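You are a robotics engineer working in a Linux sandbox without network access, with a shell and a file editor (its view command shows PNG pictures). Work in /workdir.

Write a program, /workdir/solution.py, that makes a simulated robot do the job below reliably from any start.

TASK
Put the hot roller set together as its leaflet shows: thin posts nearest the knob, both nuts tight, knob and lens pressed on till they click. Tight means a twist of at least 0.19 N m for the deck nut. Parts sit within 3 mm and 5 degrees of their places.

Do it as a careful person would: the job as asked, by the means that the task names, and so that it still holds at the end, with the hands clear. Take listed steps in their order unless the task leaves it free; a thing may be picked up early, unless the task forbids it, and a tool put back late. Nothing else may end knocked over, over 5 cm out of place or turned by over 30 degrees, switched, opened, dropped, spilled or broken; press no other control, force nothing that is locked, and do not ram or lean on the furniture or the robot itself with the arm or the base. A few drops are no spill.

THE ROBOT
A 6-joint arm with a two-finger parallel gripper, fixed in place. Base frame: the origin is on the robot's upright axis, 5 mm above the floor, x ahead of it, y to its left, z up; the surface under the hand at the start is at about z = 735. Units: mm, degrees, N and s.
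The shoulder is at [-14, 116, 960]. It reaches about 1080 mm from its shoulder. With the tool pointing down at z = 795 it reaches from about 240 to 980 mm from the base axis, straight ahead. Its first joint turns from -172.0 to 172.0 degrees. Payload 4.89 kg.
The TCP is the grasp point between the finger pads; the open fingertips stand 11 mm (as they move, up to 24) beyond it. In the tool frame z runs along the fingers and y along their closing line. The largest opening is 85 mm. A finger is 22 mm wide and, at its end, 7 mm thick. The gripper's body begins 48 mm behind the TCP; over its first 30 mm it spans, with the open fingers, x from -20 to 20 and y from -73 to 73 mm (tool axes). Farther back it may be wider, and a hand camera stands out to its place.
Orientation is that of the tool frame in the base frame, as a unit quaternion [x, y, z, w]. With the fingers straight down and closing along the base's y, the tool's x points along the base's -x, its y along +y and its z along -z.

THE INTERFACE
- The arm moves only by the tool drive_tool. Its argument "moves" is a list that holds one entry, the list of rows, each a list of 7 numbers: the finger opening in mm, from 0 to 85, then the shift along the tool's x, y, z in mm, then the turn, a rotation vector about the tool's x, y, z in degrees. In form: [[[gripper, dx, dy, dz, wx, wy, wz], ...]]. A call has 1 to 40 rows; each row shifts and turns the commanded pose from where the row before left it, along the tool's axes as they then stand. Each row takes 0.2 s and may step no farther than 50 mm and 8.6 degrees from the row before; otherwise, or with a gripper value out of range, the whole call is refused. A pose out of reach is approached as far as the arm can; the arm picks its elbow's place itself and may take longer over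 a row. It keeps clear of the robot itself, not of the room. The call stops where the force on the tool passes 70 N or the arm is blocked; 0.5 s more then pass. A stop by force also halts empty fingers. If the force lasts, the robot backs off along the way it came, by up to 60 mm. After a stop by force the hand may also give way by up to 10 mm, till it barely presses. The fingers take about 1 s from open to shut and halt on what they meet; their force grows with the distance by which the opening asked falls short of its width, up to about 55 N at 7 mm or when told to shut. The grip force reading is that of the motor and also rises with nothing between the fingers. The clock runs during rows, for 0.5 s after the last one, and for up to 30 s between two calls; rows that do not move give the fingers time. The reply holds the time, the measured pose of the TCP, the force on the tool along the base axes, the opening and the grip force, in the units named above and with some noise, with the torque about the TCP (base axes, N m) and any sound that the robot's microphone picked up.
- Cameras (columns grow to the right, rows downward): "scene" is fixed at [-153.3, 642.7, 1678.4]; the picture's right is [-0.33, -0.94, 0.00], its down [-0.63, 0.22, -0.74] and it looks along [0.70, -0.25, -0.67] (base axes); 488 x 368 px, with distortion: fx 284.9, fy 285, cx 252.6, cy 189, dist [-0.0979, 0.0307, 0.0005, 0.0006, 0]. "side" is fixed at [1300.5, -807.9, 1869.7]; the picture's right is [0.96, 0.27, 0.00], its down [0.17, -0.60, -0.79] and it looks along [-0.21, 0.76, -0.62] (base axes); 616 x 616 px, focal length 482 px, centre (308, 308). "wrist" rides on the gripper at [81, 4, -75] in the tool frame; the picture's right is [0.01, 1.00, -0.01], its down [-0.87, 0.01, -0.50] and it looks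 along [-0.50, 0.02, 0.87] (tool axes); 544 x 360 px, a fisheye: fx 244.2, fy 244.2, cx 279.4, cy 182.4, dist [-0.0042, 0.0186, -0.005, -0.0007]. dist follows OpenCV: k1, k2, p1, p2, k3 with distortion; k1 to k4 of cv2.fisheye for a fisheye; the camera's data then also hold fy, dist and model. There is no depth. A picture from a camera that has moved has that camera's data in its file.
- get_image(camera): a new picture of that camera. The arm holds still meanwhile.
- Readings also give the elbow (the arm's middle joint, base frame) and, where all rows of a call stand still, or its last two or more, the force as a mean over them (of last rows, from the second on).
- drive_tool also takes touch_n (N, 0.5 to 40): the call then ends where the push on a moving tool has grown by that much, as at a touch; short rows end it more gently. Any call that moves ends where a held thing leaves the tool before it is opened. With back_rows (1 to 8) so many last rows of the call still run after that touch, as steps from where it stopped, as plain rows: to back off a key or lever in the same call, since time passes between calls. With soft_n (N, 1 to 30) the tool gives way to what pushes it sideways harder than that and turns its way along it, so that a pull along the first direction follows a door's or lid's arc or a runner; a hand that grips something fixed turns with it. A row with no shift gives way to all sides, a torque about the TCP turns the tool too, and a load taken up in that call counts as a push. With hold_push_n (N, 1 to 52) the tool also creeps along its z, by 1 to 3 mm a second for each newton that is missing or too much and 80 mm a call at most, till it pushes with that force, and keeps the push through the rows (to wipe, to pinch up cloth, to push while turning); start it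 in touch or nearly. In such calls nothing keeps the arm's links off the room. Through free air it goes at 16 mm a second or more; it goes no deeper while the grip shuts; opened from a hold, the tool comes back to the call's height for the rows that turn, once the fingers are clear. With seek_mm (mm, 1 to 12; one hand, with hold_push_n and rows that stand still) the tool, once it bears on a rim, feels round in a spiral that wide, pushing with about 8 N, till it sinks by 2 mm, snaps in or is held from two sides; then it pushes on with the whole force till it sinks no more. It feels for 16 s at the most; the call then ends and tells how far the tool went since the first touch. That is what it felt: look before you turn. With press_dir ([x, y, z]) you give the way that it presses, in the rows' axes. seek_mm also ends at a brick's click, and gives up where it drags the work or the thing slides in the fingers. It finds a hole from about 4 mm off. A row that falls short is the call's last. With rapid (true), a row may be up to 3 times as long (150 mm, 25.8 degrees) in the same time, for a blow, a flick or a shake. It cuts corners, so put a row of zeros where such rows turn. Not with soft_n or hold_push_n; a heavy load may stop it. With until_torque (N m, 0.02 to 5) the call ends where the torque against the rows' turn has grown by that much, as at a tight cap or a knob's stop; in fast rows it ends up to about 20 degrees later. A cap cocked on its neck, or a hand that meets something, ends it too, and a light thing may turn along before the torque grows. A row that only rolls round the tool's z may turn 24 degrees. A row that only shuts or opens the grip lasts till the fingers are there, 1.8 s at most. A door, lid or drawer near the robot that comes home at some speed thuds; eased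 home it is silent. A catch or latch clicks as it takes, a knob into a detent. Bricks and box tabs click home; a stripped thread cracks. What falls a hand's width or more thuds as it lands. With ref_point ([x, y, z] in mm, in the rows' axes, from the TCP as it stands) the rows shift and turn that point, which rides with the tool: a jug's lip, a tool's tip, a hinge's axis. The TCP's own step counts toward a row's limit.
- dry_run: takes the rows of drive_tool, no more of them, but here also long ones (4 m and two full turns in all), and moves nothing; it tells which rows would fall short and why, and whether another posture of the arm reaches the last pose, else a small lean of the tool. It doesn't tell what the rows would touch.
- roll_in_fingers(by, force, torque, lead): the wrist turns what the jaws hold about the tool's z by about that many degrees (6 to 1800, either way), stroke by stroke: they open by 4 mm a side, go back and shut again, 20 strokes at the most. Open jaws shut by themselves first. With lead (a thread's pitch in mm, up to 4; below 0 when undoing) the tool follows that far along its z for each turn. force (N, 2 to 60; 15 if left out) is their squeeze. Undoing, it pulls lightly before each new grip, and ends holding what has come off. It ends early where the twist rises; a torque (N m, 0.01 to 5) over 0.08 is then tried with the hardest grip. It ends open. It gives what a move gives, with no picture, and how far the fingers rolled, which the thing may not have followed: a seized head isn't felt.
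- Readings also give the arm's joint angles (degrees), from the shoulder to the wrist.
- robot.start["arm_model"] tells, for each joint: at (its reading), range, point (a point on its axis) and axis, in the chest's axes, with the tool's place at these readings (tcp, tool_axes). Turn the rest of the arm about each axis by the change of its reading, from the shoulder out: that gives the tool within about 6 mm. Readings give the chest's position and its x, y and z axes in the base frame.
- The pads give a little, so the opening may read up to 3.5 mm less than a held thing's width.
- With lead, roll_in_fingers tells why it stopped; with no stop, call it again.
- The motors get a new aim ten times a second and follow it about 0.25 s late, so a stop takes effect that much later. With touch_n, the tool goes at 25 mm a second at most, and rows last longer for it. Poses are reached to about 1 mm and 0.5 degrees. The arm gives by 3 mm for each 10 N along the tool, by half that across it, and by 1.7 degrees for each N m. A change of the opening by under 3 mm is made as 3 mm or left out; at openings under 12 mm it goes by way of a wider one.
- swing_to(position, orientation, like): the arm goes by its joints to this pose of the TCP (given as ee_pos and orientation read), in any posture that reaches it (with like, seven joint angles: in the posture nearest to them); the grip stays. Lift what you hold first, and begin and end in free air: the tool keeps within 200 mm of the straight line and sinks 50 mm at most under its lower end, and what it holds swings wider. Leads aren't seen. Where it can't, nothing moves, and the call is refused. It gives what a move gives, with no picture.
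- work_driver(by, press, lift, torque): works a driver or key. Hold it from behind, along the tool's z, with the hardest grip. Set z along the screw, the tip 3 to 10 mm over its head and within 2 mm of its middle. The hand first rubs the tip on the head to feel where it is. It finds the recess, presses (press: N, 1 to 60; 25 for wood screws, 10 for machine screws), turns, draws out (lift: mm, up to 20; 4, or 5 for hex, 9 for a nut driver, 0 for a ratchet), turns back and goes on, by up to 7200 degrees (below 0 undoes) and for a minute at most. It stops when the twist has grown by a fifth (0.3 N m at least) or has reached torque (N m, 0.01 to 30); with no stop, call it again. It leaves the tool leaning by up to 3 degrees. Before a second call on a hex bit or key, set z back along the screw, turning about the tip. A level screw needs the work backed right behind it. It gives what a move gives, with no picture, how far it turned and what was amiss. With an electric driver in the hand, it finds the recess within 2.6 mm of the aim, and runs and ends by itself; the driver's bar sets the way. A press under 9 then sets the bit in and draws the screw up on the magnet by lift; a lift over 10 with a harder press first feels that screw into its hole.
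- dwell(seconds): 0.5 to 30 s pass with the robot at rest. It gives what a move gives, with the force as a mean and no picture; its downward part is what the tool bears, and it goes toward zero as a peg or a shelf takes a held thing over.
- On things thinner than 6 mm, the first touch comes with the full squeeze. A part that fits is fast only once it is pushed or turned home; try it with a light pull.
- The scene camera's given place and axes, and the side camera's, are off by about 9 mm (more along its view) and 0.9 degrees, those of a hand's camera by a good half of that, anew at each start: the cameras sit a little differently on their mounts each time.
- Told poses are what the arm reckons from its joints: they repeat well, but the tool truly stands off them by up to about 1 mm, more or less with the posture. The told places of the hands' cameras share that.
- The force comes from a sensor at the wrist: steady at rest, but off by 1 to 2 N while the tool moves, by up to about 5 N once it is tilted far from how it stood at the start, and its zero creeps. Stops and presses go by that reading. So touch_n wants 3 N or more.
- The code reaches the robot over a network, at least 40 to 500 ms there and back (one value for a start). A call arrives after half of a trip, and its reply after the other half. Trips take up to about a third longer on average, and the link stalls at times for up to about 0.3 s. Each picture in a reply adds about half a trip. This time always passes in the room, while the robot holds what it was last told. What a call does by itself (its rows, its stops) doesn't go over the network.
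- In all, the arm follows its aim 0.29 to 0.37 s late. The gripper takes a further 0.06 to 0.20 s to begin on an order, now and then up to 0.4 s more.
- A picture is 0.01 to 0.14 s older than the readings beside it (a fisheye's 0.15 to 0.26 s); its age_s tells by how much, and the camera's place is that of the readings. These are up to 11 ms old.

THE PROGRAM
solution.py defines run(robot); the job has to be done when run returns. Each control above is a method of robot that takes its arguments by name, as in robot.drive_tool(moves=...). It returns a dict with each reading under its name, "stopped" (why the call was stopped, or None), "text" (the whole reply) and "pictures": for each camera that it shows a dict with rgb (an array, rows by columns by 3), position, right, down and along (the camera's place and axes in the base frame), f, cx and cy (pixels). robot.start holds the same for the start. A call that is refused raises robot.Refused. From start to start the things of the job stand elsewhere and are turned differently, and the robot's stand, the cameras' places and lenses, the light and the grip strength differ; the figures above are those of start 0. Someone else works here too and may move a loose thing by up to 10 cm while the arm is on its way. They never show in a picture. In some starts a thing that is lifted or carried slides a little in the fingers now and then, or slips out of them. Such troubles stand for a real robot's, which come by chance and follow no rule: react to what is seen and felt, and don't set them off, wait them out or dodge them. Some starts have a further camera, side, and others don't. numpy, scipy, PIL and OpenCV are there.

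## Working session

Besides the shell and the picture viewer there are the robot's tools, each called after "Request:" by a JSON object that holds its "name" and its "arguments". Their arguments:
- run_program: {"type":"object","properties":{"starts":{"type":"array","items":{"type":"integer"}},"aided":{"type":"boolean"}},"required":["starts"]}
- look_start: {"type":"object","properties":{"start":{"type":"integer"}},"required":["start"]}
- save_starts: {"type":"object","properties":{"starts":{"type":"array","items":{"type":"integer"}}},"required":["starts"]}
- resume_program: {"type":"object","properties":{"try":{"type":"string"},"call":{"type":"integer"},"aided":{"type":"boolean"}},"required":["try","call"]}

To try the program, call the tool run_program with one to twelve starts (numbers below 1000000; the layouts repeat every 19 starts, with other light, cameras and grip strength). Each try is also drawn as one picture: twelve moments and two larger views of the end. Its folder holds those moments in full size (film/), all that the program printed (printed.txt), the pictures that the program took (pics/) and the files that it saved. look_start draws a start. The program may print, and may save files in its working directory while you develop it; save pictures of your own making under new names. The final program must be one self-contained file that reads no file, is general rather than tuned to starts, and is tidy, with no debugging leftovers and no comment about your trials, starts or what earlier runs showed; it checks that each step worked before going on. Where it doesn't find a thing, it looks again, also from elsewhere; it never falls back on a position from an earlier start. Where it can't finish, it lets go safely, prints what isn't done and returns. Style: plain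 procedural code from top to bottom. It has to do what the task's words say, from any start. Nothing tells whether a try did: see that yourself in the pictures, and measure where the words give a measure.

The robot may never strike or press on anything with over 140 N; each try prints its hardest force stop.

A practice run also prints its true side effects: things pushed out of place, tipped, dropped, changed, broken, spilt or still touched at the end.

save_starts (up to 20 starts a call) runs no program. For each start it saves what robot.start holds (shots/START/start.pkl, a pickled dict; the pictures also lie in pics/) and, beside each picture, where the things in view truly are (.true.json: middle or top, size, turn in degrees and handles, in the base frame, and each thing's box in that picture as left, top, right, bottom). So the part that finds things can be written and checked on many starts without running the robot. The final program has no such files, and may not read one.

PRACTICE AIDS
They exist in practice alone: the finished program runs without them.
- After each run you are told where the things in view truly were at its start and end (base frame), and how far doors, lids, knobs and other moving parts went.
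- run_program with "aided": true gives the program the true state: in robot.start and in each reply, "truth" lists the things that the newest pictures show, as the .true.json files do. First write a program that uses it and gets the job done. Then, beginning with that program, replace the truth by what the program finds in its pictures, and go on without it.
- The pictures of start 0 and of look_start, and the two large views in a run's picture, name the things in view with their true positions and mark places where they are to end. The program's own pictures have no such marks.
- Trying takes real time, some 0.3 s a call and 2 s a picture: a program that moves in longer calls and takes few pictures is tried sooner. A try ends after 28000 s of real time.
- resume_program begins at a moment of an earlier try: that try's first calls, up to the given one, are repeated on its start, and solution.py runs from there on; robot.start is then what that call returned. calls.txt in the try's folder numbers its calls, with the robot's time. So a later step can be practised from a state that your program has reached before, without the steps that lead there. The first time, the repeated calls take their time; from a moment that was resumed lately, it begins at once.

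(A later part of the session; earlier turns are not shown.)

```bash
cd /workdir && ls src dev runs | head -100 && wc -l src/* && cat src/00_head.py src/05_models.py src/10_geometry.py
```

```text
dev:
S0.pkl
S1.pkl
S10.pkl
S2.pkl
S5.pkl
S9.pkl
an3.py
ba.py
base.py
build.py
cal0.npy
debug.py
drop.py
e1.py
e2.py
e3.py
env.py
ex1.py
ex2.py
ex3.py
ex_base.py
head.py
lg.sh
m1.py
meas.py
short.py
slides.py
src_old
sub.py
survey_run.py
t1.py
t2.py
t3.py
tools.py

runs:
002_start0
003_start0
004_start0
005_start0
005_start1
005_start10
005_start2
005_start5
005_start9
006_start2
006_start3
006_start4
007_start3
008_start3
009_start3
010_start11
010_start12
010_start4
010_start6
010_start7
010_start8
011_start7
012_start13
012_start14
012_start15
012_start16
012_start17
012_start18

src:
00_head.py
05_models.py
10_geometry.py
20_vision.py
25_find.py
30_arm.py
35_motion.py
40_survey.py
45_search.py
50_handle.py
60_steps.py
90_run.py
   26 src/00_head.py
   83 src/05_models.py
  105 src/10_geometry.py
  352 src/20_vision.py
  176 src/25_find.py
   76 src/30_arm.py
  145 src/35_motion.py
   81 src/40_survey.py
  242 src/45_search.py
  242 src/50_handle.py
  182 src/60_steps.py
   58 src/90_run.py
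 1768 total
"""Puts the hot roller set together in the order of its leaflet.

The hand camera surveys the table and is calibrated on the case. Each part is
then found anew, picked, measured in the fingers, set in by touch and checked.
Lengths are in mm, angles in degrees; poses are 4 x 4 matrices.
"""
import cv2
import numpy as np
from numpy.linalg import inv
from scipy.ndimage import gaussian_filter, map_coordinates
from scipy.spatial import cKDTree
from scipy.spatial.transform import Rotation

UP = np.array([0.0, 0.0, 1.0])
ROUGH_TABLE_Z = 740.0
TRAVEL_HEIGHT = 115.0
RELEASE = 9.0
GIVE = 0.3
THREAD_LEAD = 1.25
TIGHT = 0.34
TRIES = 9
FIRST_STATIONS = ((470, 36), (470, 0), (470, -36), (770, -26), (770, 0), (770, 26))
MORE_STATIONS = ((430, 54), (430, 18), (430, -18), (430, -54), (640, -42), (640, -14), (640, 14), (640, 42),
                 (800, 36), (800, 12), (800, -12), (800, -36))

S = {}  # all that is known about the robot and the table in this run


# ------------------------------------------------------------- part models
# Shapes at nominal size; the size of the set at hand is measured on the case.
# A solid is (form, x, y, half x, half y, bottom, top, edges). Its edges say what a
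# picture is matched on: t top outline, c top crease, b bottom outline, v sides.

def box(x, y, half_x, half_y, bottom, top, edges=""):
    return ("box", x, y, half_x, half_y, bottom, top, edges)


def rod(x, y, radius, bottom, top, edges=""):
    return ("rod", x, y, radius, radius, bottom, top, edges)


def hole(x, y, radius, height):
    return ("hole", x, y, radius, radius, height - 0.01, height, "tc" if height > 2 else "bc")


PITCH = 54.0
ROW = (-PITCH, 0.0, PITCH)
STUD_X = 104.0
LAMP, SHAFT = (-85.0, -118.0), (80.0, -118.0)
FLOOR, LEDGE, DECK_TOP = 14.0, 28.0, 32.0
LEAFLET_SLOPE = 62.0
HEATERS = {"thin heater": 5.0, "medium heater": 7.0, "thick heater": 9.0}
ROLLERS = {"small roller": (11.0, 5.8, "yellow"), "medium roller": (14.0, 7.9, "pink"),
           "large roller": (17.0, 9.9, "blue")}
COUNTS = {**dict.fromkeys(HEATERS, 1), **dict.fromkeys(ROLLERS, 3), "deck": 1, "nut": 2, "lens": 1, "knob": 1, "lid": 1}

SOLIDS = {
    "case": [box(0, -22, 124.8, 117.7, 4.5, FLOOR, "b"), box(0, -117.8, 124.8, 21.8, FLOOR, 28.6, "t"),
             box(0, 94.4, 124.8, 1.5, FLOOR, 32, "t"), box(0, -94.4, 124.8, 1.5, FLOOR, 32),
             rod(*LAMP, 3.7, 28.6, 37.8, "tv"), rod(*SHAFT, 3, LEDGE, 38)]
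    + [box(x, 0, 1.5, 96, FLOOR, 32, "t") for x in (-123.3, 123.3)]
    + [rod(x, 0, r, FLOOR, top) for x in (-STUD_X, STUD_X) for r, top in ((11, LEDGE), (4, 50))]
    + [box(0, y, 75.8, 15.7, FLOOR, 17.8, "bt") for y in ROW],
    "case outline": [box(0, 0, 124.8, 117.7, 4.5, 31, "bt")],
    "deck": [box(0, 0, 119.2, 90.1, 0, 4, "bt")]
    + [hole(x, y, 8.25 + y / 27, 4) for x in ROW for y in ROW] + [hole(x, 0, 4.8, 4) for x in (-STUD_X, STUD_X)]
    + [box(0, y, 82, 2, 4, 22) for y in (-26, 26)] + [box(0, y, 60, 1.5, 4, 10) for y in (-81, 81)],
    "nut": [rod(0, 0, 13.5, 4, 15, "tcv"), rod(0, 0, 8, 0, 4), hole(0, 0, 4.4, 15), hole(0, 0, 4.4, 0)],
    "lens": [rod(0, 0, 7.8, 0, 12, "bv"), rod(0, 0, 4, 12, 16, "t"), hole(0, 0, 4.2, 0)],
    "knob": [rod(0, 0, 12.8, 0, 17.8, "tcv"), hole(0, 0, 3.4, 0)],
    "lid": [box(0, 0, 86.2, 86.2, 0, 66, "bt"), rod(0, 0, 10.3, 66, 76, "b"), rod(0, 0, 14, 76, 91.2, "btv")],
    "leaflet": [box(0, 147, 207, 147, -1, 0, "t")],
}
for name, post in HEATERS.items():
    SOLIDS[name] = ([box(0, 0, 71.8, 11.7, 0, 12.7, "tc")] + [rod(x, 0, post, 12.7, 62, "v") for x in ROW]
                    + [rod(x, 0, post - 2, 62, 64, "t") for x in ROW])
for name, (outer, bore, _) in ROLLERS.items():
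    SOLIDS[name] = [rod(0, 0, outer - 0.7, 4.3, 54, "bv"), rod(0, 0, outer, 54, 58.3, "bt"), rod(0, 0, outer, 0, 4.3),
                    hole(0, 0, bore, 56.8), hole(0, 0, bore, 1.5)]

COLOURS = {**dict.fromkeys(HEATERS, "plain"), **{name: roller[2] for name, roller in ROLLERS.items()},
           "deck": "light", "nut": "grey", "lens": "red", "knob": "light", "lid": "purple"}
SMALL = ("nut", "lens", "knob")

# The leaflet's steps: (part, its place in the case, how high over that it enters, how high it rests unfastened).
STEPS = ([(name, (0, y, FLOOR), 4, 0) for name, y in zip(HEATERS, ROW)]
         + [("deck", (0, 0, LEDGE), 50, 0)]
         + [("nut", (x, 0, DECK_TOP), 18, 6.4) for x in (-STUD_X, STUD_X)]
         + [(name, (x, y, DECK_TOP), 46, 0) for name, y in list(zip(ROLLERS, ROW))[::-1] for x in ROW]
         + [("lens", (*LAMP, 29), 10, 2.5), ("knob", (*SHAFT, 29), 10, 2.5), ("lid", (0, 0, DECK_TOP), 58, 0)])

# Colour patches of an upright part, seen from above:
# (colour, wanted or unwanted, height, form, outer half size, inner half size).
PATCHES = {
    "case": [("purple", True, 30, "box", (120, 114), (0, 0)), ("purple", False, 30, "box", (145, 140), (130, 124))],
    "case outline": [("other", True, 30, "box", (120, 114), (0, 0)), ("purple", True, 26, "box", (127, 120), (119, 112)),
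                     ("purple", False, 30, "box", (145, 140), (132, 126))],
    "deck": [("light", True, 4, "box", (115, 86), (0, 0)), ("light", False, 4, "box", (136, 107), (123, 94))],
    "nut": [("grey", True, 13, "rod", 12, 0), ("other", False, 10, "rod", 23, 18)],
    "lens": [("red", True, 8, "rod", 6, 0), ("other", False, 8, "rod", 19, 14)],
    "knob": [("light", True, 18, "rod", 11, 0), ("other", False, 11, "rod", 24, 19)],
    "lid": [("purple", True, 89, "rod", 12, 0), ("purple", False, 88, "rod", 28, 21),
            ("green", False, 70, "rod", 70, 0)],
}
for name in HEATERS:
    PATCHES[name] = [("plain", True, 13, "box", (70, 10), (0, 0)), ("plain", False, 13, "box", (84, 21), (75, 15))]
for name, (outer, bore, _) in ROLLERS.items():
    PATCHES[name] = [("light", True, 58, "rod", outer - 1, bore + 1), ("light", False, 58, "rod", bore - 1.5, 0),
                     ("light", False, 58, "rod", outer + 6, outer + 2.5)]


# ---------------------------------------------------------------- geometry

def unit(v):
    v = np.asarray(v, float)
    return v / (np.linalg.norm(v, axis=-1, keepdims=True) + 1e-12)


def wrap(angle, period=360.0):
    return (angle + period / 2) % period - period / 2


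def heading(angle):
    return np.array([np.cos(np.radians(angle)), np.sin(np.radians(angle)), 0.0])


def bearing(v):
    return np.degrees(np.arctan2(v[1], v[0]))


def turn(axis, angle):
    return Rotation.from_rotvec(unit(axis) * np.radians(angle)).as_matrix()


def pose(position=(0, 0, 0), axes=np.eye(3)):
    T = np.eye(4)
    T[:3, :3], T[:3, 3] = axes, position
    return T


def flat_pose(x, y, z, yaw=0.0):
    return pose((x, y, z), turn(UP, yaw))


def shifted(T, v):
    return pose(T[:3, 3] + v, T[:3, :3])


def apply(T, points):
    return np.asarray(points, float) @ T[:3, :3].T + T[:3, 3]


def yaw_of(T):
    return bearing(T[:3, 0])


def tilt_of(T):
    return np.degrees(np.arccos(np.clip(T[2, 2], -1, 1)))


def gap(A, B):
    """Level distance between two poses."""
    return np.linalg.norm(A[:2, 3] - B[:2, 3])


def twist(x):
    """Pose from a shift and a rotation vector."""
    return pose(x[:3], Rotation.from_rotvec(np.radians(x[3:6])).as_matrix())


def untwist(T):
    return np.r_[T[:3, 3], np.degrees(Rotation.from_matrix(T[:3, :3]).as_rotvec())]


def hand_axes(yaw, lean=0.0):
    """Fingers down, the camera facing along yaw, the fingertips leaning ahead."""
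    return turn(UP, yaw) @ turn((0, 1, 0), -lean) @ np.diag([-1.0, 1.0, -1.0])


# ----------------------------------------------------------------- cameras

def camera_pose(pic):
    return pic["told"] @ S["mount_error"] if "tool" in pic else pic["told"]


def lens(pic, c):
    """Pixels of points given in the camera's frame."""
    x, y, z = c[..., 0], c[..., 1], c[..., 2]
    d = pic["dist"]
    if pic["fisheye"]:
        r = np.hypot(x, y) + 1e-9
        t = np.arctan2(r, z)
        t2 = np.minimum(t * t, 2.5)
        k = t * (1 + t2 * (d[0] + t2 * (d[1] + t2 * (d[2] + t2 * d[3])))) / r
        u, v = x * k, y * k
    else:
        a, b = x / np.maximum(z, 1.0), y / np.maximum(z, 1.0)
        r2 = np.minimum(a * a + b * b, 2.0)
        k = 1 + r2 * (d[0] + r2 * d[1])
        u, v = a * k, b * k
    return np.stack([pic["fx"] * u + pic["cx"], pic["fy"] * v + pic["cy"]], -1)


def project(pic, points):
    return lens(pic, apply(inv(camera_pose(pic)), points))


def sample(image, uv):
    """Values of an image at pixels uv; zero outside it."""
    flat = np.clip(uv.reshape(-1, 2), -9, 9999).astype(np.float32)
    count = len(flat)
    flat = np.concatenate([flat, np.zeros((1024 - count % 1024, 2), np.float32)])
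    values = cv2.remap(image, flat.reshape(-1, 1024, 2), None, cv2.INTER_LINEAR)
    return values.reshape((-1,) + image.shape[2:])[:count].reshape(uv.shape[:-1] + image.shape[2:])
```

```bash
cd /workdir && cat src/20_vision.py src/25_find.py
```

```text
def picture(data, on_hand):
    """A camera's reply as the vision code wants it; "free" masks out the rim and the fingers."""
    fisheye = data.get("model") == "fisheye"
    axes = Rotation.from_matrix(np.array([data["right"], data["down"], data["along"]]).T).as_matrix()
    pic = dict(told=pose(data["position"], axes),
               dist=data.get("dist", np.zeros(4)), fisheye=fisheye, fx=data["f"], fy=data.get("fy", data["f"]),
               cx=data["cx"] - 0.5, cy=data["cy"] - 0.5, rgb=np.array(data["rgb"], np.uint8))
    height, width = pic["rgb"].shape[:2]
    free = np.ones((height, width), np.uint8)
    if fisheye:
        lit = (cv2.blur(pic["rgb"].max(-1), (5, 5)) > 22).astype(np.uint8)
        rows, columns = np.mgrid[:height, :width]
        radius = np.hypot(columns - pic["cx"], rows - pic["cy"])
        free[radius > radius[lit > 0].max(initial=0) - 8] = 0
    if on_hand:
        S.setdefault("mount", inv(S["tool"]) @ pic["told"])
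        pic["tool"] = pic["told"] @ inv(S["mount"])
        for block in finger_blocks(S["opening"]):
            corners = np.round(project(pic, apply(pic["tool"], block))).astype(np.int32)
            cv2.fillConvexPoly(free, cv2.convexHull(corners), 0)
        free[int(project(pic, apply(pic["tool"], (38, 0, -64)))[1]):] = 0
    margin = 5 if S.get("calibrated") else 21
    free = cv2.erode(free, np.ones((margin, margin), np.uint8), borderValue=0)
    pic["free"] = free.astype(np.float32)
    return pic


# ------------------------------------------------------------------ colour

def ramp(x, zero, one):
    return np.clip((x - zero) / (one - zero), 0, 1).astype(np.float32)


def tones(rgb):
    """Brightness, green against magenta, and red against blue."""
    r, g, b = np.moveaxis(rgb * S["balance"], -1, 0)
    return np.stack([(r + g + b) / 3, g - (r + b) / 2, 0.866 * (r - b)], -1).astype(np.float32)


def learn_colours(pics):
    """White balance from the paper and cream things in view, and the table's own colour."""
    pixels = np.vstack([cv2.blur(pic["rgb"], (3, 3))[pic["free"] > 0][::7] for pic in pics]).astype(float)
    S["balance"] = np.ones(3)
    t = tones(pixels)
    pale = pixels[(np.abs(t[:, 1]) < 0.09 * t[:, 0]) & (np.abs(t[:, 2]) < 0.3 * t[:, 0]) & (pixels.max(1) < 250)]
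    if len(pale) > 100:
        white = np.median(pale[pale.sum(1) >= np.percentile(pale.sum(1), 85)], 0) / [1.04, 1.0, 0.96]
        S["balance"] = white.mean() / white
    t = tones(pixels)
    chroma = t[:, 1:] / (t[:, :1] + 8)
    green = (chroma[:, 0] > 0.1) & (np.abs(chroma[:, 1]) < 0.35) & (t[:, 0] > 35)
    S["cloth"] = np.median(chroma[green], 0) if green.sum() > 100 else np.array([0.22, -0.09])


def colour_map(pic, colour):
    """How well each pixel fits a named colour, from 0 to 1."""
    maps = pic.setdefault("maps", {})
    if not maps:
        t = tones(pic["rgb"])
        soft = cv2.GaussianBlur(t, (0, 0), 0.8)
        chroma = soft[..., 1:] / (soft[..., :1] + 8)
        strength = np.linalg.norm(chroma, axis=-1)
        hue = np.degrees(np.arctan2(chroma[..., 0], chroma[..., 1])) + 30
        cloth = S["cloth"]
        along = chroma @ cloth / (cloth @ cloth)
        aside = np.abs(chroma @ (cloth[::-1] * [1, -1])) / (cloth @ cloth)
        green = ramp(along, 0.35, 0.65) * ramp(aside, 1.0, 0.6)
        small = cv2.resize(np.dstack([green * t[..., 0], green]), None, fx=1 / 8, fy=1 / 8,
                           interpolation=cv2.INTER_AREA)
        spread = cv2.GaussianBlur(small, (0, 0), 5) + 0.02 * small.mean((0, 1)) + [1e-3, 1e-5]
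        bright = t[..., 0] / cv2.resize(spread[..., 0] / spread[..., 1], t.shape[1::-1])
        plain = ramp(along, 0.6, 0.3) * ramp(strength, 0.42, 0.27)
        tint = lambda wanted, half, least: (ramp(np.abs(wrap(hue - wanted)), half + 10, half)
                                            * ramp(strength, 0.6 * least, least))
        maps.update(green=green, other=1 - green, bare=ramp(along, 0.6, 0.8) * ramp(aside, 0.6, 0.4),
                    plain=plain * ramp(chroma[..., 0], -0.2, -0.1),
                    light=plain * ramp(bright, 1.05, 1.3),
                    grey=ramp(along, 0.6, 0.3) * ramp(strength, 0.26, 0.16) * ramp(bright, 1.25, 0.95),
                    purple=tint(290, 28, 0.22), red=tint(2, 16, 0.9), pink=tint(330, 18, 0.5),
                    yellow=tint(48, 16, 0.7), blue=tint(210, 22, 0.45))
    return maps[colour]


def floor_grid(centre, reach, step):
    line = np.arange(-reach, reach + step / 2, step)
    x, y = np.meshgrid(centre[0] + line, centre[1] + line)
    return np.stack([x, y, np.full_like(x, S["table"])], -1)


def colour_at(pics, colour, points):
    """A colour's mean over the pictures at points in space; near and steep views count most."""
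    total, weight = 0.0, 0.0
    for pic in pics:
        ray = camera_pose(pic)[:3, 3] - points
        uv = project(pic, points)
        w = sample(pic["free"], uv) * (ray[..., 2] / (ray * ray).sum(-1) * 300) ** 2
        total, weight = total + w * sample(colour_map(pic, colour), uv), weight + w
    return total / (weight + 1e-9)


def patch_kernel(form, outer, inner, yaw, step):
    half = int(np.linalg.norm(outer) * S["scale"] / step) + 1
    line = (np.arange(6 * half + 3) - 3 * half - 1) * step / 3 / S["scale"]
    x, y = np.meshgrid(line, line)
    if form == "rod":
        inside = (np.hypot(x, y) <= outer) & (np.hypot(x, y) >= inner)
    else:
        c, s, _ = heading(yaw)
        u, v = np.abs(c * x + s * y), np.abs(c * y - s * x)
        inside = (u <= outer[0]) & (v <= outer[1]) & ((u >= inner[0]) | (v >= inner[1]))
    kernel = cv2.resize(inside.astype(np.float32), (2 * half + 1,) * 2, interpolation=cv2.INTER_AREA)
    return kernel / kernel.sum()


def peaks(score, radius, least, count):
    """Indices of the highest local maxima."""
    score, found = score.copy(), []
    while len(found) < count and score.max() > least:
        row, column = np.unravel_index(score.argmax(), score.shape)
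        found.append((row, column))
        cv2.circle(score, (int(column), int(row)), int(radius), 0, -1)
    return found


def propose(kind, pics, centre, reach, count, layers=None):
    """Rough poses, best first, at which the colours look like an upright part of this kind."""
    step = 5.0 if kind in ("case", "case outline", "deck") else 2.0
    layers = {} if layers is None else layers
    grid = floor_grid(centre, reach, step)
    best, best_yaw = np.zeros(grid.shape[:2], np.float32), np.zeros(grid.shape[:2])
    for yaw in np.arange(0, 180, 5) if PATCHES[kind][0][3] == "box" else [0]:
        score = 1.0
        for colour, wanted, height, form, outer, inner in PATCHES[kind]:
            if (colour, height, step) not in layers:
                layer = colour_at(pics, colour, grid + UP * height * S["scale"])
                layers[colour, height, step] = layer.astype(np.float32)
            share = cv2.filter2D(layers[colour, height, step], -1, patch_kernel(form, outer, inner, yaw, step))
            score = score * (share if wanted else 1 - share)
        best_yaw[score > best] = yaw
        best = np.maximum(best, score)
    spacing = 30 if kind in HEATERS else 20 if step < 3 else 100
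    return [(flat_pose(*grid[at], best_yaw[at]), best[at]) for at in peaks(best, spacing / step, 0.12, count)]


# ---------------------------------------------------------------- outlines

def sized(T):
    return T @ np.diag([S["scale"]] * 3 + [1.0])


def rim_points(solid):
    """Points round a solid, seen from above, with their outward normals."""
    form, x, y, half_x, half_y = solid[:5]
    if form == "box":
        spread = lambda half: half * ((np.arange(half // 2) + 0.5) / max(half // 2, 1) * 2 - 1)
        return np.array([(x + u, y + k * half_y, 0, k) for k in (-1, 1) for u in spread(half_x)]
                        + [(x + k * half_x, y + v, k, 0) for k in (-1, 1) for v in spread(half_y)])
    angle = np.linspace(0, 2 * np.pi, int(12 + 1.5 * half_x), endpoint=False)
    normal = np.c_[np.cos(angle), np.sin(angle)]
    return np.c_[(x, y) + half_x * normal, normal if form == "rod" else -normal]


def corners(solid):
    """Points along the lower and upper edge of a solid."""
    return np.array([(x, y, z) for x, y in rim_points(solid)[::3, :2] for z in solid[5:7]])


def hull(kind):
    return np.vstack([corners(solid) for solid in SOLIDS[kind] if solid[0] != "hole"])


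def middle(kind, T):
    return apply(sized(T), (0, 0, max(solid[6] for solid in SOLIDS[kind]) / 2))


def hidden(kind, points, eye, grow=-0.25):
    """Which points, in a part's own frame, its solids hide from the eye."""
    ray = eye - points
    ray[np.abs(ray) < 1e-9] = 1e-9
    blocked = np.zeros(len(points), bool)
    for form, x, y, half_x, half_y, bottom, top, _ in SOLIDS[kind]:
        if form == "hole":
            continue
        offset = points - (x, y, (bottom + top) / 2)
        half = np.array([half_x, half_y, (top - bottom) / 2]) + grow
        a, b = (-half - offset) / ray, (half - offset) / ray
        enter, leave = np.minimum(a, b).max(1), np.maximum(a, b).min(1)
        if form == "rod":
            square = (ray[:, :2] ** 2).sum(1)
            nearest = -(offset[:, :2] * ray[:, :2]).sum(1) / square
            spread = np.sqrt(np.maximum(nearest ** 2 - ((offset[:, :2] ** 2).sum(1) - half[0] ** 2) / square, 0))
            enter, leave = np.maximum(enter, nearest - spread), np.minimum(leave, nearest + spread)
        blocked |= (enter < leave) & (leave * np.linalg.norm(ray, axis=1) > 2.5) & (enter < 1)
    return blocked


def outline(kind, T, pic, screens=()):
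    """A part's edge points that a picture shows, with their pixels and pixel normals."""
    camera = camera_pose(pic)[:3, 3]
    eye = apply(inv(sized(T)), camera)
    found = []
    for solid in SOLIDS[kind]:
        form, x, y, radius, _, bottom, top, edges = solid
        if form != "hole" and tilt_of(T) > 30:
            edges += "btv" if form == "rod" else "bt"
        if not edges:
            continue
        rim = rim_points(solid)
        wall = ((eye[:2] - rim[:, :2]) * rim[:, 2:]).sum(1) > 0
        for height, face, flag in ((bottom, eye[2] < bottom, "b"), (top, eye[2] > top, "t")):
            keep = rim[(wall ^ face) & (flag in edges) | wall & face & ("c" in edges)]
            zero = np.zeros(len(keep))
            found.append(np.c_[keep[:, :2], zero + height, -keep[:, 3], keep[:, 2], zero])
        if "v" in edges:
            towards = eye[:2] - (x, y)
            for side in (-1, 1):
                angle = bearing(towards) + side * np.degrees(np.arccos(min(1, radius / np.linalg.norm(towards))))
                found.append([(*((x, y, z) + radius * heading(angle)), 0, 0, 1) for z in np.arange(bottom + 1, top, 2)])
    found = np.vstack(found)
    points = found[:, :3]
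    world = apply(sized(T), points)
    uv = project(pic, world)
    tangent = project(pic, apply(sized(T), points + 0.1 * found[:, 3:])) - uv
    seen = (sample(pic["free"], uv) > 0.99) & ~hidden(kind, points, eye)
    if kind == "case":
        seen &= (points[:, 2] < 31) | (points[:, 2] > 32) | (np.abs(points[:, :2]) > (124, 95)).any(1)
    for other, place in screens:
        local = inv(sized(place))
        seen &= ~hidden(other, apply(local, world), apply(local, camera), 1.0)
    return points[seen], uv[seen], unit(tangent[seen][:, ::-1] * [1, -1])


def edge_image(pic, kind):
    """The case is told by its colour alone, as its gloss and shadows make false edges."""
    if kind == "case outline":
        return 100 * colour_map(pic, "purple")[..., None].repeat(2, -1)
    weights = (0.12, 1.5, 0.5) if kind in ("case", "lid") else (0.3, 1.5, 1.2) if kind in ROLLERS else (0.7, 1.5, 0.8)
    if weights not in pic:
        pic[weights] = cv2.GaussianBlur(tones(pic["rgb"]) * np.float32(weights), (0, 0), 0.6)
    return pic[weights]


def find_edges(image, uv, normal, span):
    """For each pixel, the offset along its normal to the clearest edge, and whether there is one."""
    offsets = np.arange(-span - 0.5, span + 0.51, 0.25)
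    along = normal[:, None, ::-1] * [1, -1]
    line = uv[:, None] + normal[:, None] * np.arange(-span - 1.25, span + 1.26, 0.25)[:, None]
    profile = sum(sample(image, line + k * along) for k in (-1, 0, 1)) / 3
    slope = np.linalg.norm(profile[:, 6:] + profile[:, 5:-1] - profile[:, 1:-5] - profile[:, :-6], axis=-1)
    crest = np.zeros(slope.shape, bool)
    crest[:, 1:-1] = (slope[:, 1:-1] >= slope[:, :-2]) & (slope[:, 1:-1] > slope[:, 2:])
    best = (crest * slope / (1 + (offsets / (span + 0.5)) ** 2)).argmax(1)
    return offsets[best], (best > 0) & (slope[np.arange(len(uv)), best] > 6)


def edge_match(kind, poses, pics, screens=()):
    """For nearby poses of a part: how well the pictures' edges run along its outline, up to 1."""
    total, count = np.zeros(len(poses)), 0
    stack = np.array([sized(T) for T in poses])
    for pic in pics:
        points, _, normal = outline(kind, poses[len(poses) // 2], pic, screens)
        thin = max(1, len(points) * len(poses) // 150000)
        points, normal = points[::thin], normal[::thin]
        uv = project(pic, np.einsum("kij,nj->kni", stack[:, :3, :3], points) + stack[:, None, :3, 3])
        image = edge_image(pic, kind)
        across, along = (np.linalg.norm(sample(image, uv + d) - sample(image, uv - d), axis=-1)
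                         for d in (1.2 * normal, 1.2 * normal[:, ::-1] * [1, -1]))
        total += ((across - along) / (across + along + 6)).sum(1)
        count += len(points)
    return total / max(count, 12)


def solve(residual, sigma, start, spread):
    """Robust least squares, with each unknown tied to zero by its sigma."""
    x, free = start.copy(), np.flatnonzero(sigma)
    for _ in range(3):
        r = residual(x)
        J = np.stack([(residual(x + 0.01 * np.eye(len(x))[i]) - r) / 0.01 for i in free], 1)
        w = 0.5 / (1 + (r / spread) ** 2)
        H = J.T @ (J * w[:, None]) + np.diag(1 / sigma[free] ** 2)
        x[free] -= np.linalg.solve(H, J.T @ (w * r) + x[free] / sigma[free] ** 2)
    return x


def fit(kind, T, pics, sigma, about=None, screens=(), spans=(3, 2, 1.5, 1)):
    """Fits a part's outline to the pictures; gives its pose and the share of edge points that agree.

    sigma tells how far the part may shift and turn in the frame "about". Seven more
    values free the size of the set (in percent) and the hand camera's mounting as well.
    """
    about = T if about is None else about
    sigma = np.r_[sigma, np.zeros(13 - len(sigma))]
    scale, mount_error = S["scale"], S["mount_error"]

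    def placed(x):
        S["scale"], S["mount_error"] = scale * (1 + x[6] / 100), mount_error @ twist(x[7:])
        return about @ twist(x) @ inv(about) @ T

    def residual(x):
        M = sized(placed(x))
        return np.concatenate([((project(pic, apply(M, p)) - uv) * n).sum(1) for pic, p, uv, n in matches])

    x = np.zeros(13)
    for span in spans:
        matches, count = [], 0
        for pic in pics:
            points, uv, normal = outline(kind, placed(x), pic, screens)
            offset, good = find_edges(edge_image(pic, kind), uv, normal, span)
            matches.append((pic, points[good], (uv + normal * offset[:, None])[good], normal[good]))
            count += len(points)
        x = solve(residual, sigma, x, 0.2 + span / 3)
    agreement = (np.abs(residual(x)) < 0.8).sum() / max(count, 12)
    return placed(x), agreement


def assess(kind, T, pics, sigma, screens=(), **options):
    """Fits a part; gives its pose and how sure that is, up to 1."""
    T, agreement = fit(kind, T, pics, sigma, screens=screens, **options)
    return T, (agreement + edge_match(kind, [T], pics, screens)[0]) / 2


def is_round(kind):
    return SOLIDS[kind][0][0] == "rod"


def on_table(kind):
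    """The freedom of a part that stands on the table."""
    return (8, 8, 0, 0, 0, 0 if is_round(kind) else 5)


def best_views(pics, T, count):
    """The pictures that show a place largest."""
    def merit(pic):
        ring = T[:3, 3] + [15 * heading(a) + 30 * UP for a in range(0, 360, 60)]
        ray = camera_pose(pic)[:3, 3] - T[:3, 3]
        return sample(pic["free"], project(pic, ring)).mean() * ray[2] / (ray @ ray)
    return [pic for pic in sorted(pics, key=merit, reverse=True)[:count] if merit(pic) > 0] or pics[:1]


def snap(kind, T, pics, reach, step, yaws=(0,), screens=()):
    """The pose on a grid round T whose outline matches best."""
    line = np.arange(-reach, reach + step / 2, step)
    best = (-9.0, T)
    for yaw in yaws:
        turned = T @ flat_pose(0, 0, 0, yaw)
        poses = [shifted(turned, (x, y, 0)) for x in line for y in line]
        score = edge_match(kind, poses, pics, screens)
        if score.max() > best[0]:
            best = (score.max(), poses[score.argmax()])
    return best[1]


# ----------------------------------------------------------- finding parts

def sharpen(kind, T, pics):
    """From a rough pose to the exact one; gives the part's kind, its pose and how sure that is."""
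    pics = best_views(pics, T, 3)
    if kind == "lid":
        T = snap(kind, T, pics, 4, 2, np.arange(0, 90, 2))
    elif is_round(kind):
        T = snap(kind, T, pics, 3, 1)
    else:
        T = snap("medium heater" if kind in HEATERS else kind, T, pics, 6, 1.5, np.arange(-4.5, 5, 1.5))
    choices = [(kind, T)]
    if kind in HEATERS:
        choices = [(other, T) for other in HEATERS]
    elif kind == "deck":
        choices.append((kind, T @ flat_pose(0, 0, 0, 180)))
    results = [(other, *assess(other, guess, pics, on_table(other))) for other, guess in choices]
    return max(results, key=lambda result: result[2])


def body_colour(kind, T, pics):
    """Whether a roller's body has the colour of its size rather than that of another."""
    axis = apply(sized(T), [(0, 0, z) for z in range(6, 52, 5)])
    shares = {name: colour_at(pics, colour, axis).mean() for name, (_, _, colour) in ROLLERS.items()}
    return shares[kind] >= 0.3 * max(shares.values()) - 0.03


def detect(kind, pics, centre, reach, count, layers=None):
    """Upright loose parts of a kind (for a heater: of any heater) as (kind, pose, sureness), best first."""
    found = []
    for T, score in propose(kind, pics, centre, reach, 4 * count + 8, layers):
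        if not taken_ground(T[:3, 3]) and len(found) < count:
            which, exact, sure = sharpen(kind, T, pics)
            if kind not in ROLLERS or body_colour(kind, exact, pics):
                found.append((which, exact, sure * min(1.0, 0.5 + score)))
    return sorted((f for f in found if f[2] > 0.33), key=lambda f: -f[2])


def taken_ground(point):
    """Whether a point lies under the case or the leaflet, or off the table."""
    x, y, _ = apply(inv(sized(S["case"])), point)
    return abs(x) < 125 and abs(y + 22) < 118 or leaflet_distance(point) < 0 or table_margin(point) < 0


def rough_case(pics):
    """The middle of the case, to a few centimetres, or None."""
    found = propose("case", pics, S["shoulder"] + (350, 0, 0), 900, 1)
    return found[0][0] if found and found[0][1] > 0.25 else None


def calibrate(rough, pics):
    """Fits the case, the size of the set, the table's height and the hand camera's mounting together.

    The outline comes first, as it can't be mistaken; the ledge may then be on any of four sides.
    """
    sigma = (20, 20, 15, 0, 0, 8, 6, 6, 6, 10, 0.7, 0.7, 0.7)
    results = []
    for quarter in (0, 90):
        S.update(scale=1.0, mount_error=np.eye(4))
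        outer, _ = fit("case outline", rough @ flat_pose(0, 0, 0, quarter), pics, sigma, spans=(25, 18, 12, 8, 5, 3))
        begin = {key: S[key] for key in ("scale", "mount_error")}
        for half in (0, 180):
            S.update(begin)
            T = outer @ flat_pose(0, 0, 0, half) @ flat_pose(0, 22 * S["scale"], 0)
            T, agreement = fit("case", T, pics, sigma, spans=(4, 3, 3, 2, 1.5, 1))
            results.append((agreement, dict(case=T, table=T[2, 3], scale=S["scale"], mount_error=S["mount_error"])))
    log("sides", [round(r[0], 2) for r in results])  #D
    agreement, best = max(results, key=lambda result: result[0])
    S.update(best)
    return agreement


def find_leaflet(pics):
    """The easel near the case, which the hand has to keep clear of: its foot's pose and its size, or None."""
    slope = pose(axes=turn((1, 0, 0), LEAFLET_SLOPE))
    paper = [(x, y, 0) for x in np.linspace(-185, 185, 9) for y in (15, 70, 150, 250)]
    around = [(x, -22, 0) for x in np.linspace(-185, 185, 12)] + [(x, y, 0) for x in (-240, 240) for y in (20, 70, 150)]
    points = apply(slope, paper + around)
    grid = floor_grid(S["case"][:3, 3], 450, 15).reshape(-1, 3)
    ahead = bearing(S["case"][:3, 3] - S["shoulder"])
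    grid = grid[(grid - S["case"][:3, 3]) @ heading(ahead) > 0]
    best = (0.0, None)
    for yaw in ahead - 90 + np.arange(-48, 49, 6):
        light = colour_at(pics, "light", grid[:, None] + points @ turn(UP, yaw).T)
        score = light[:, :len(paper)].mean(1) - light[:, len(paper):].mean(1)
        if score.max() > best[0]:
            best = (score.max(), flat_pose(*grid[score.argmax()], yaw))
    if best[0] < 0.3:
        return None
    scale, S["scale"] = S["scale"], 1.0
    T, _ = fit("leaflet", best[1] @ slope, pics, (20, 20, 0, 0, 0, 8, 5), about=best[1], spans=(12, 9, 7, 5, 3, 2))
    size, S["scale"] = S["scale"], scale
    return T @ inv(slope), size


def leaflet_distance(points):
    """Distance of points from the easel, which is shaped like a tent."""
    foot, size = S["leaflet"]
    x, y, z = np.moveaxis(apply(inv(foot), points), -1, 0)
    run, rise, _ = heading(LEAFLET_SLOPE)
    ridge = 294 * size * run
    return np.max([np.abs(x) - 207 * size, (np.abs(y - ridge) - ridge) * rise + z * run, z - 294 * size * rise], 0)


def solid_distance(kind, T, points):
    """Distance of points from a part; below zero inside it."""
    local = apply(inv(sized(T)), points)
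    nearest = np.full(local.shape[:-1], 999.0)
    for form, x, y, half_x, half_y, bottom, top, _ in SOLIDS[kind]:
        if form != "hole":
            u, v, w = np.moveaxis(np.abs(local - (x, y, (bottom + top) / 2)), -1, 0)
            excess = [u - half_x, v - half_y] if form == "box" else [np.hypot(u, v) - half_x]
            excess = np.array(excess + [w - (top - bottom) / 2])
            nearest = np.minimum(nearest, np.linalg.norm(np.maximum(excess, 0), axis=0) + np.minimum(excess.max(0), 0))
    return nearest * S["scale"]


def map_table(pics):
    """Finds the table's outline; gives the highest points that things on it can reach up to."""
    grid = floor_grid(S["case"][:3, 3], 900, 6)
    green = cv2.morphologyEx((colour_at(pics, "green", grid) > 0.6).astype(np.uint8), cv2.MORPH_OPEN, np.ones((3, 3)))
    _, labels, stats, _ = cv2.connectedComponentsWithStats(green)
    top = labels == 1 + stats[1:, cv2.CC_STAT_AREA].argmax()
    S["outline"] = cv2.minAreaRect(grid[top][:, :2].astype(np.float32))
    spots = grid[table_margin(grid) > 0]
    heights = np.zeros(len(spots))
    for height in np.arange(8, 280, 8):
        rising = np.flatnonzero(heights == height - 8)
        clear, views = 0.0, 0.0
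        for pic in pics:
            uv = project(pic, spots[rising] + UP * height)
            seen = sample(pic["free"], uv)
            clear, views = clear + seen * sample(colour_map(pic, "bare"), uv), views + seen
        heights[rising[(clear < 0.8) & (views > 1.5)]] = height
    return (spots + UP * heights[:, None])[heights > 0]


def table_margin(points):
    """How far points lie inside the table's edge."""
    centre, size, yaw = S["outline"]
    return (np.array(size) / 2 - np.abs(apply(inv(flat_pose(*centre, 0, yaw)), points)[..., :2])).min(-1)


def overlap(kind, T, part):
    """Whether a part of this kind at T would stand where a known part is."""
    return min(solid_distance(kind, T, middle(part["kind"], part["pose"])),
               solid_distance(part["kind"], part["pose"], middle(kind, T))) < 6


def missing(kind):
    return COUNTS[kind] - sum(part["kind"] == kind for part in S["parts"])


def forget(part):
    S["parts"] = [other for other in S["parts"] if other is not part]


def remember(kind, T):
    """Adds a loose part to the list; what was taken for clutter there is this part."""
    S["parts"].append(dict(kind=kind, pose=T, seat=None))
    points = S["clutter"].data
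    feet = points * (1, 1, 0) + UP * (S["table"] + 5)
    S["clutter"] = cKDTree(points[solid_distance(kind, T, feet) > 25])


def take_stock(kinds, pics, centre, reach):
    """Adds the missing parts that the pictures show upright on the table to the list of parts."""
    found, layers = [], {}
    for kind in {"medium heater" if kind in HEATERS else kind for kind in kinds if missing(kind)}:
        found += detect(kind, pics, centre, reach, 6 if kind in HEATERS else COUNTS[kind] + 3, layers)
    for kind, T, sure in sorted(found, key=lambda f: -f[2]):
        if missing(kind) and sure > (0.33 if kind == "lid" else 0.44) and not any(overlap(kind, T, p) for p in S["parts"]):
            remember(kind, T)
            log("stock", kind, T[:2, 3], round(yaw_of(T), 1), round(sure, 2), off(kind, T))  #D
```

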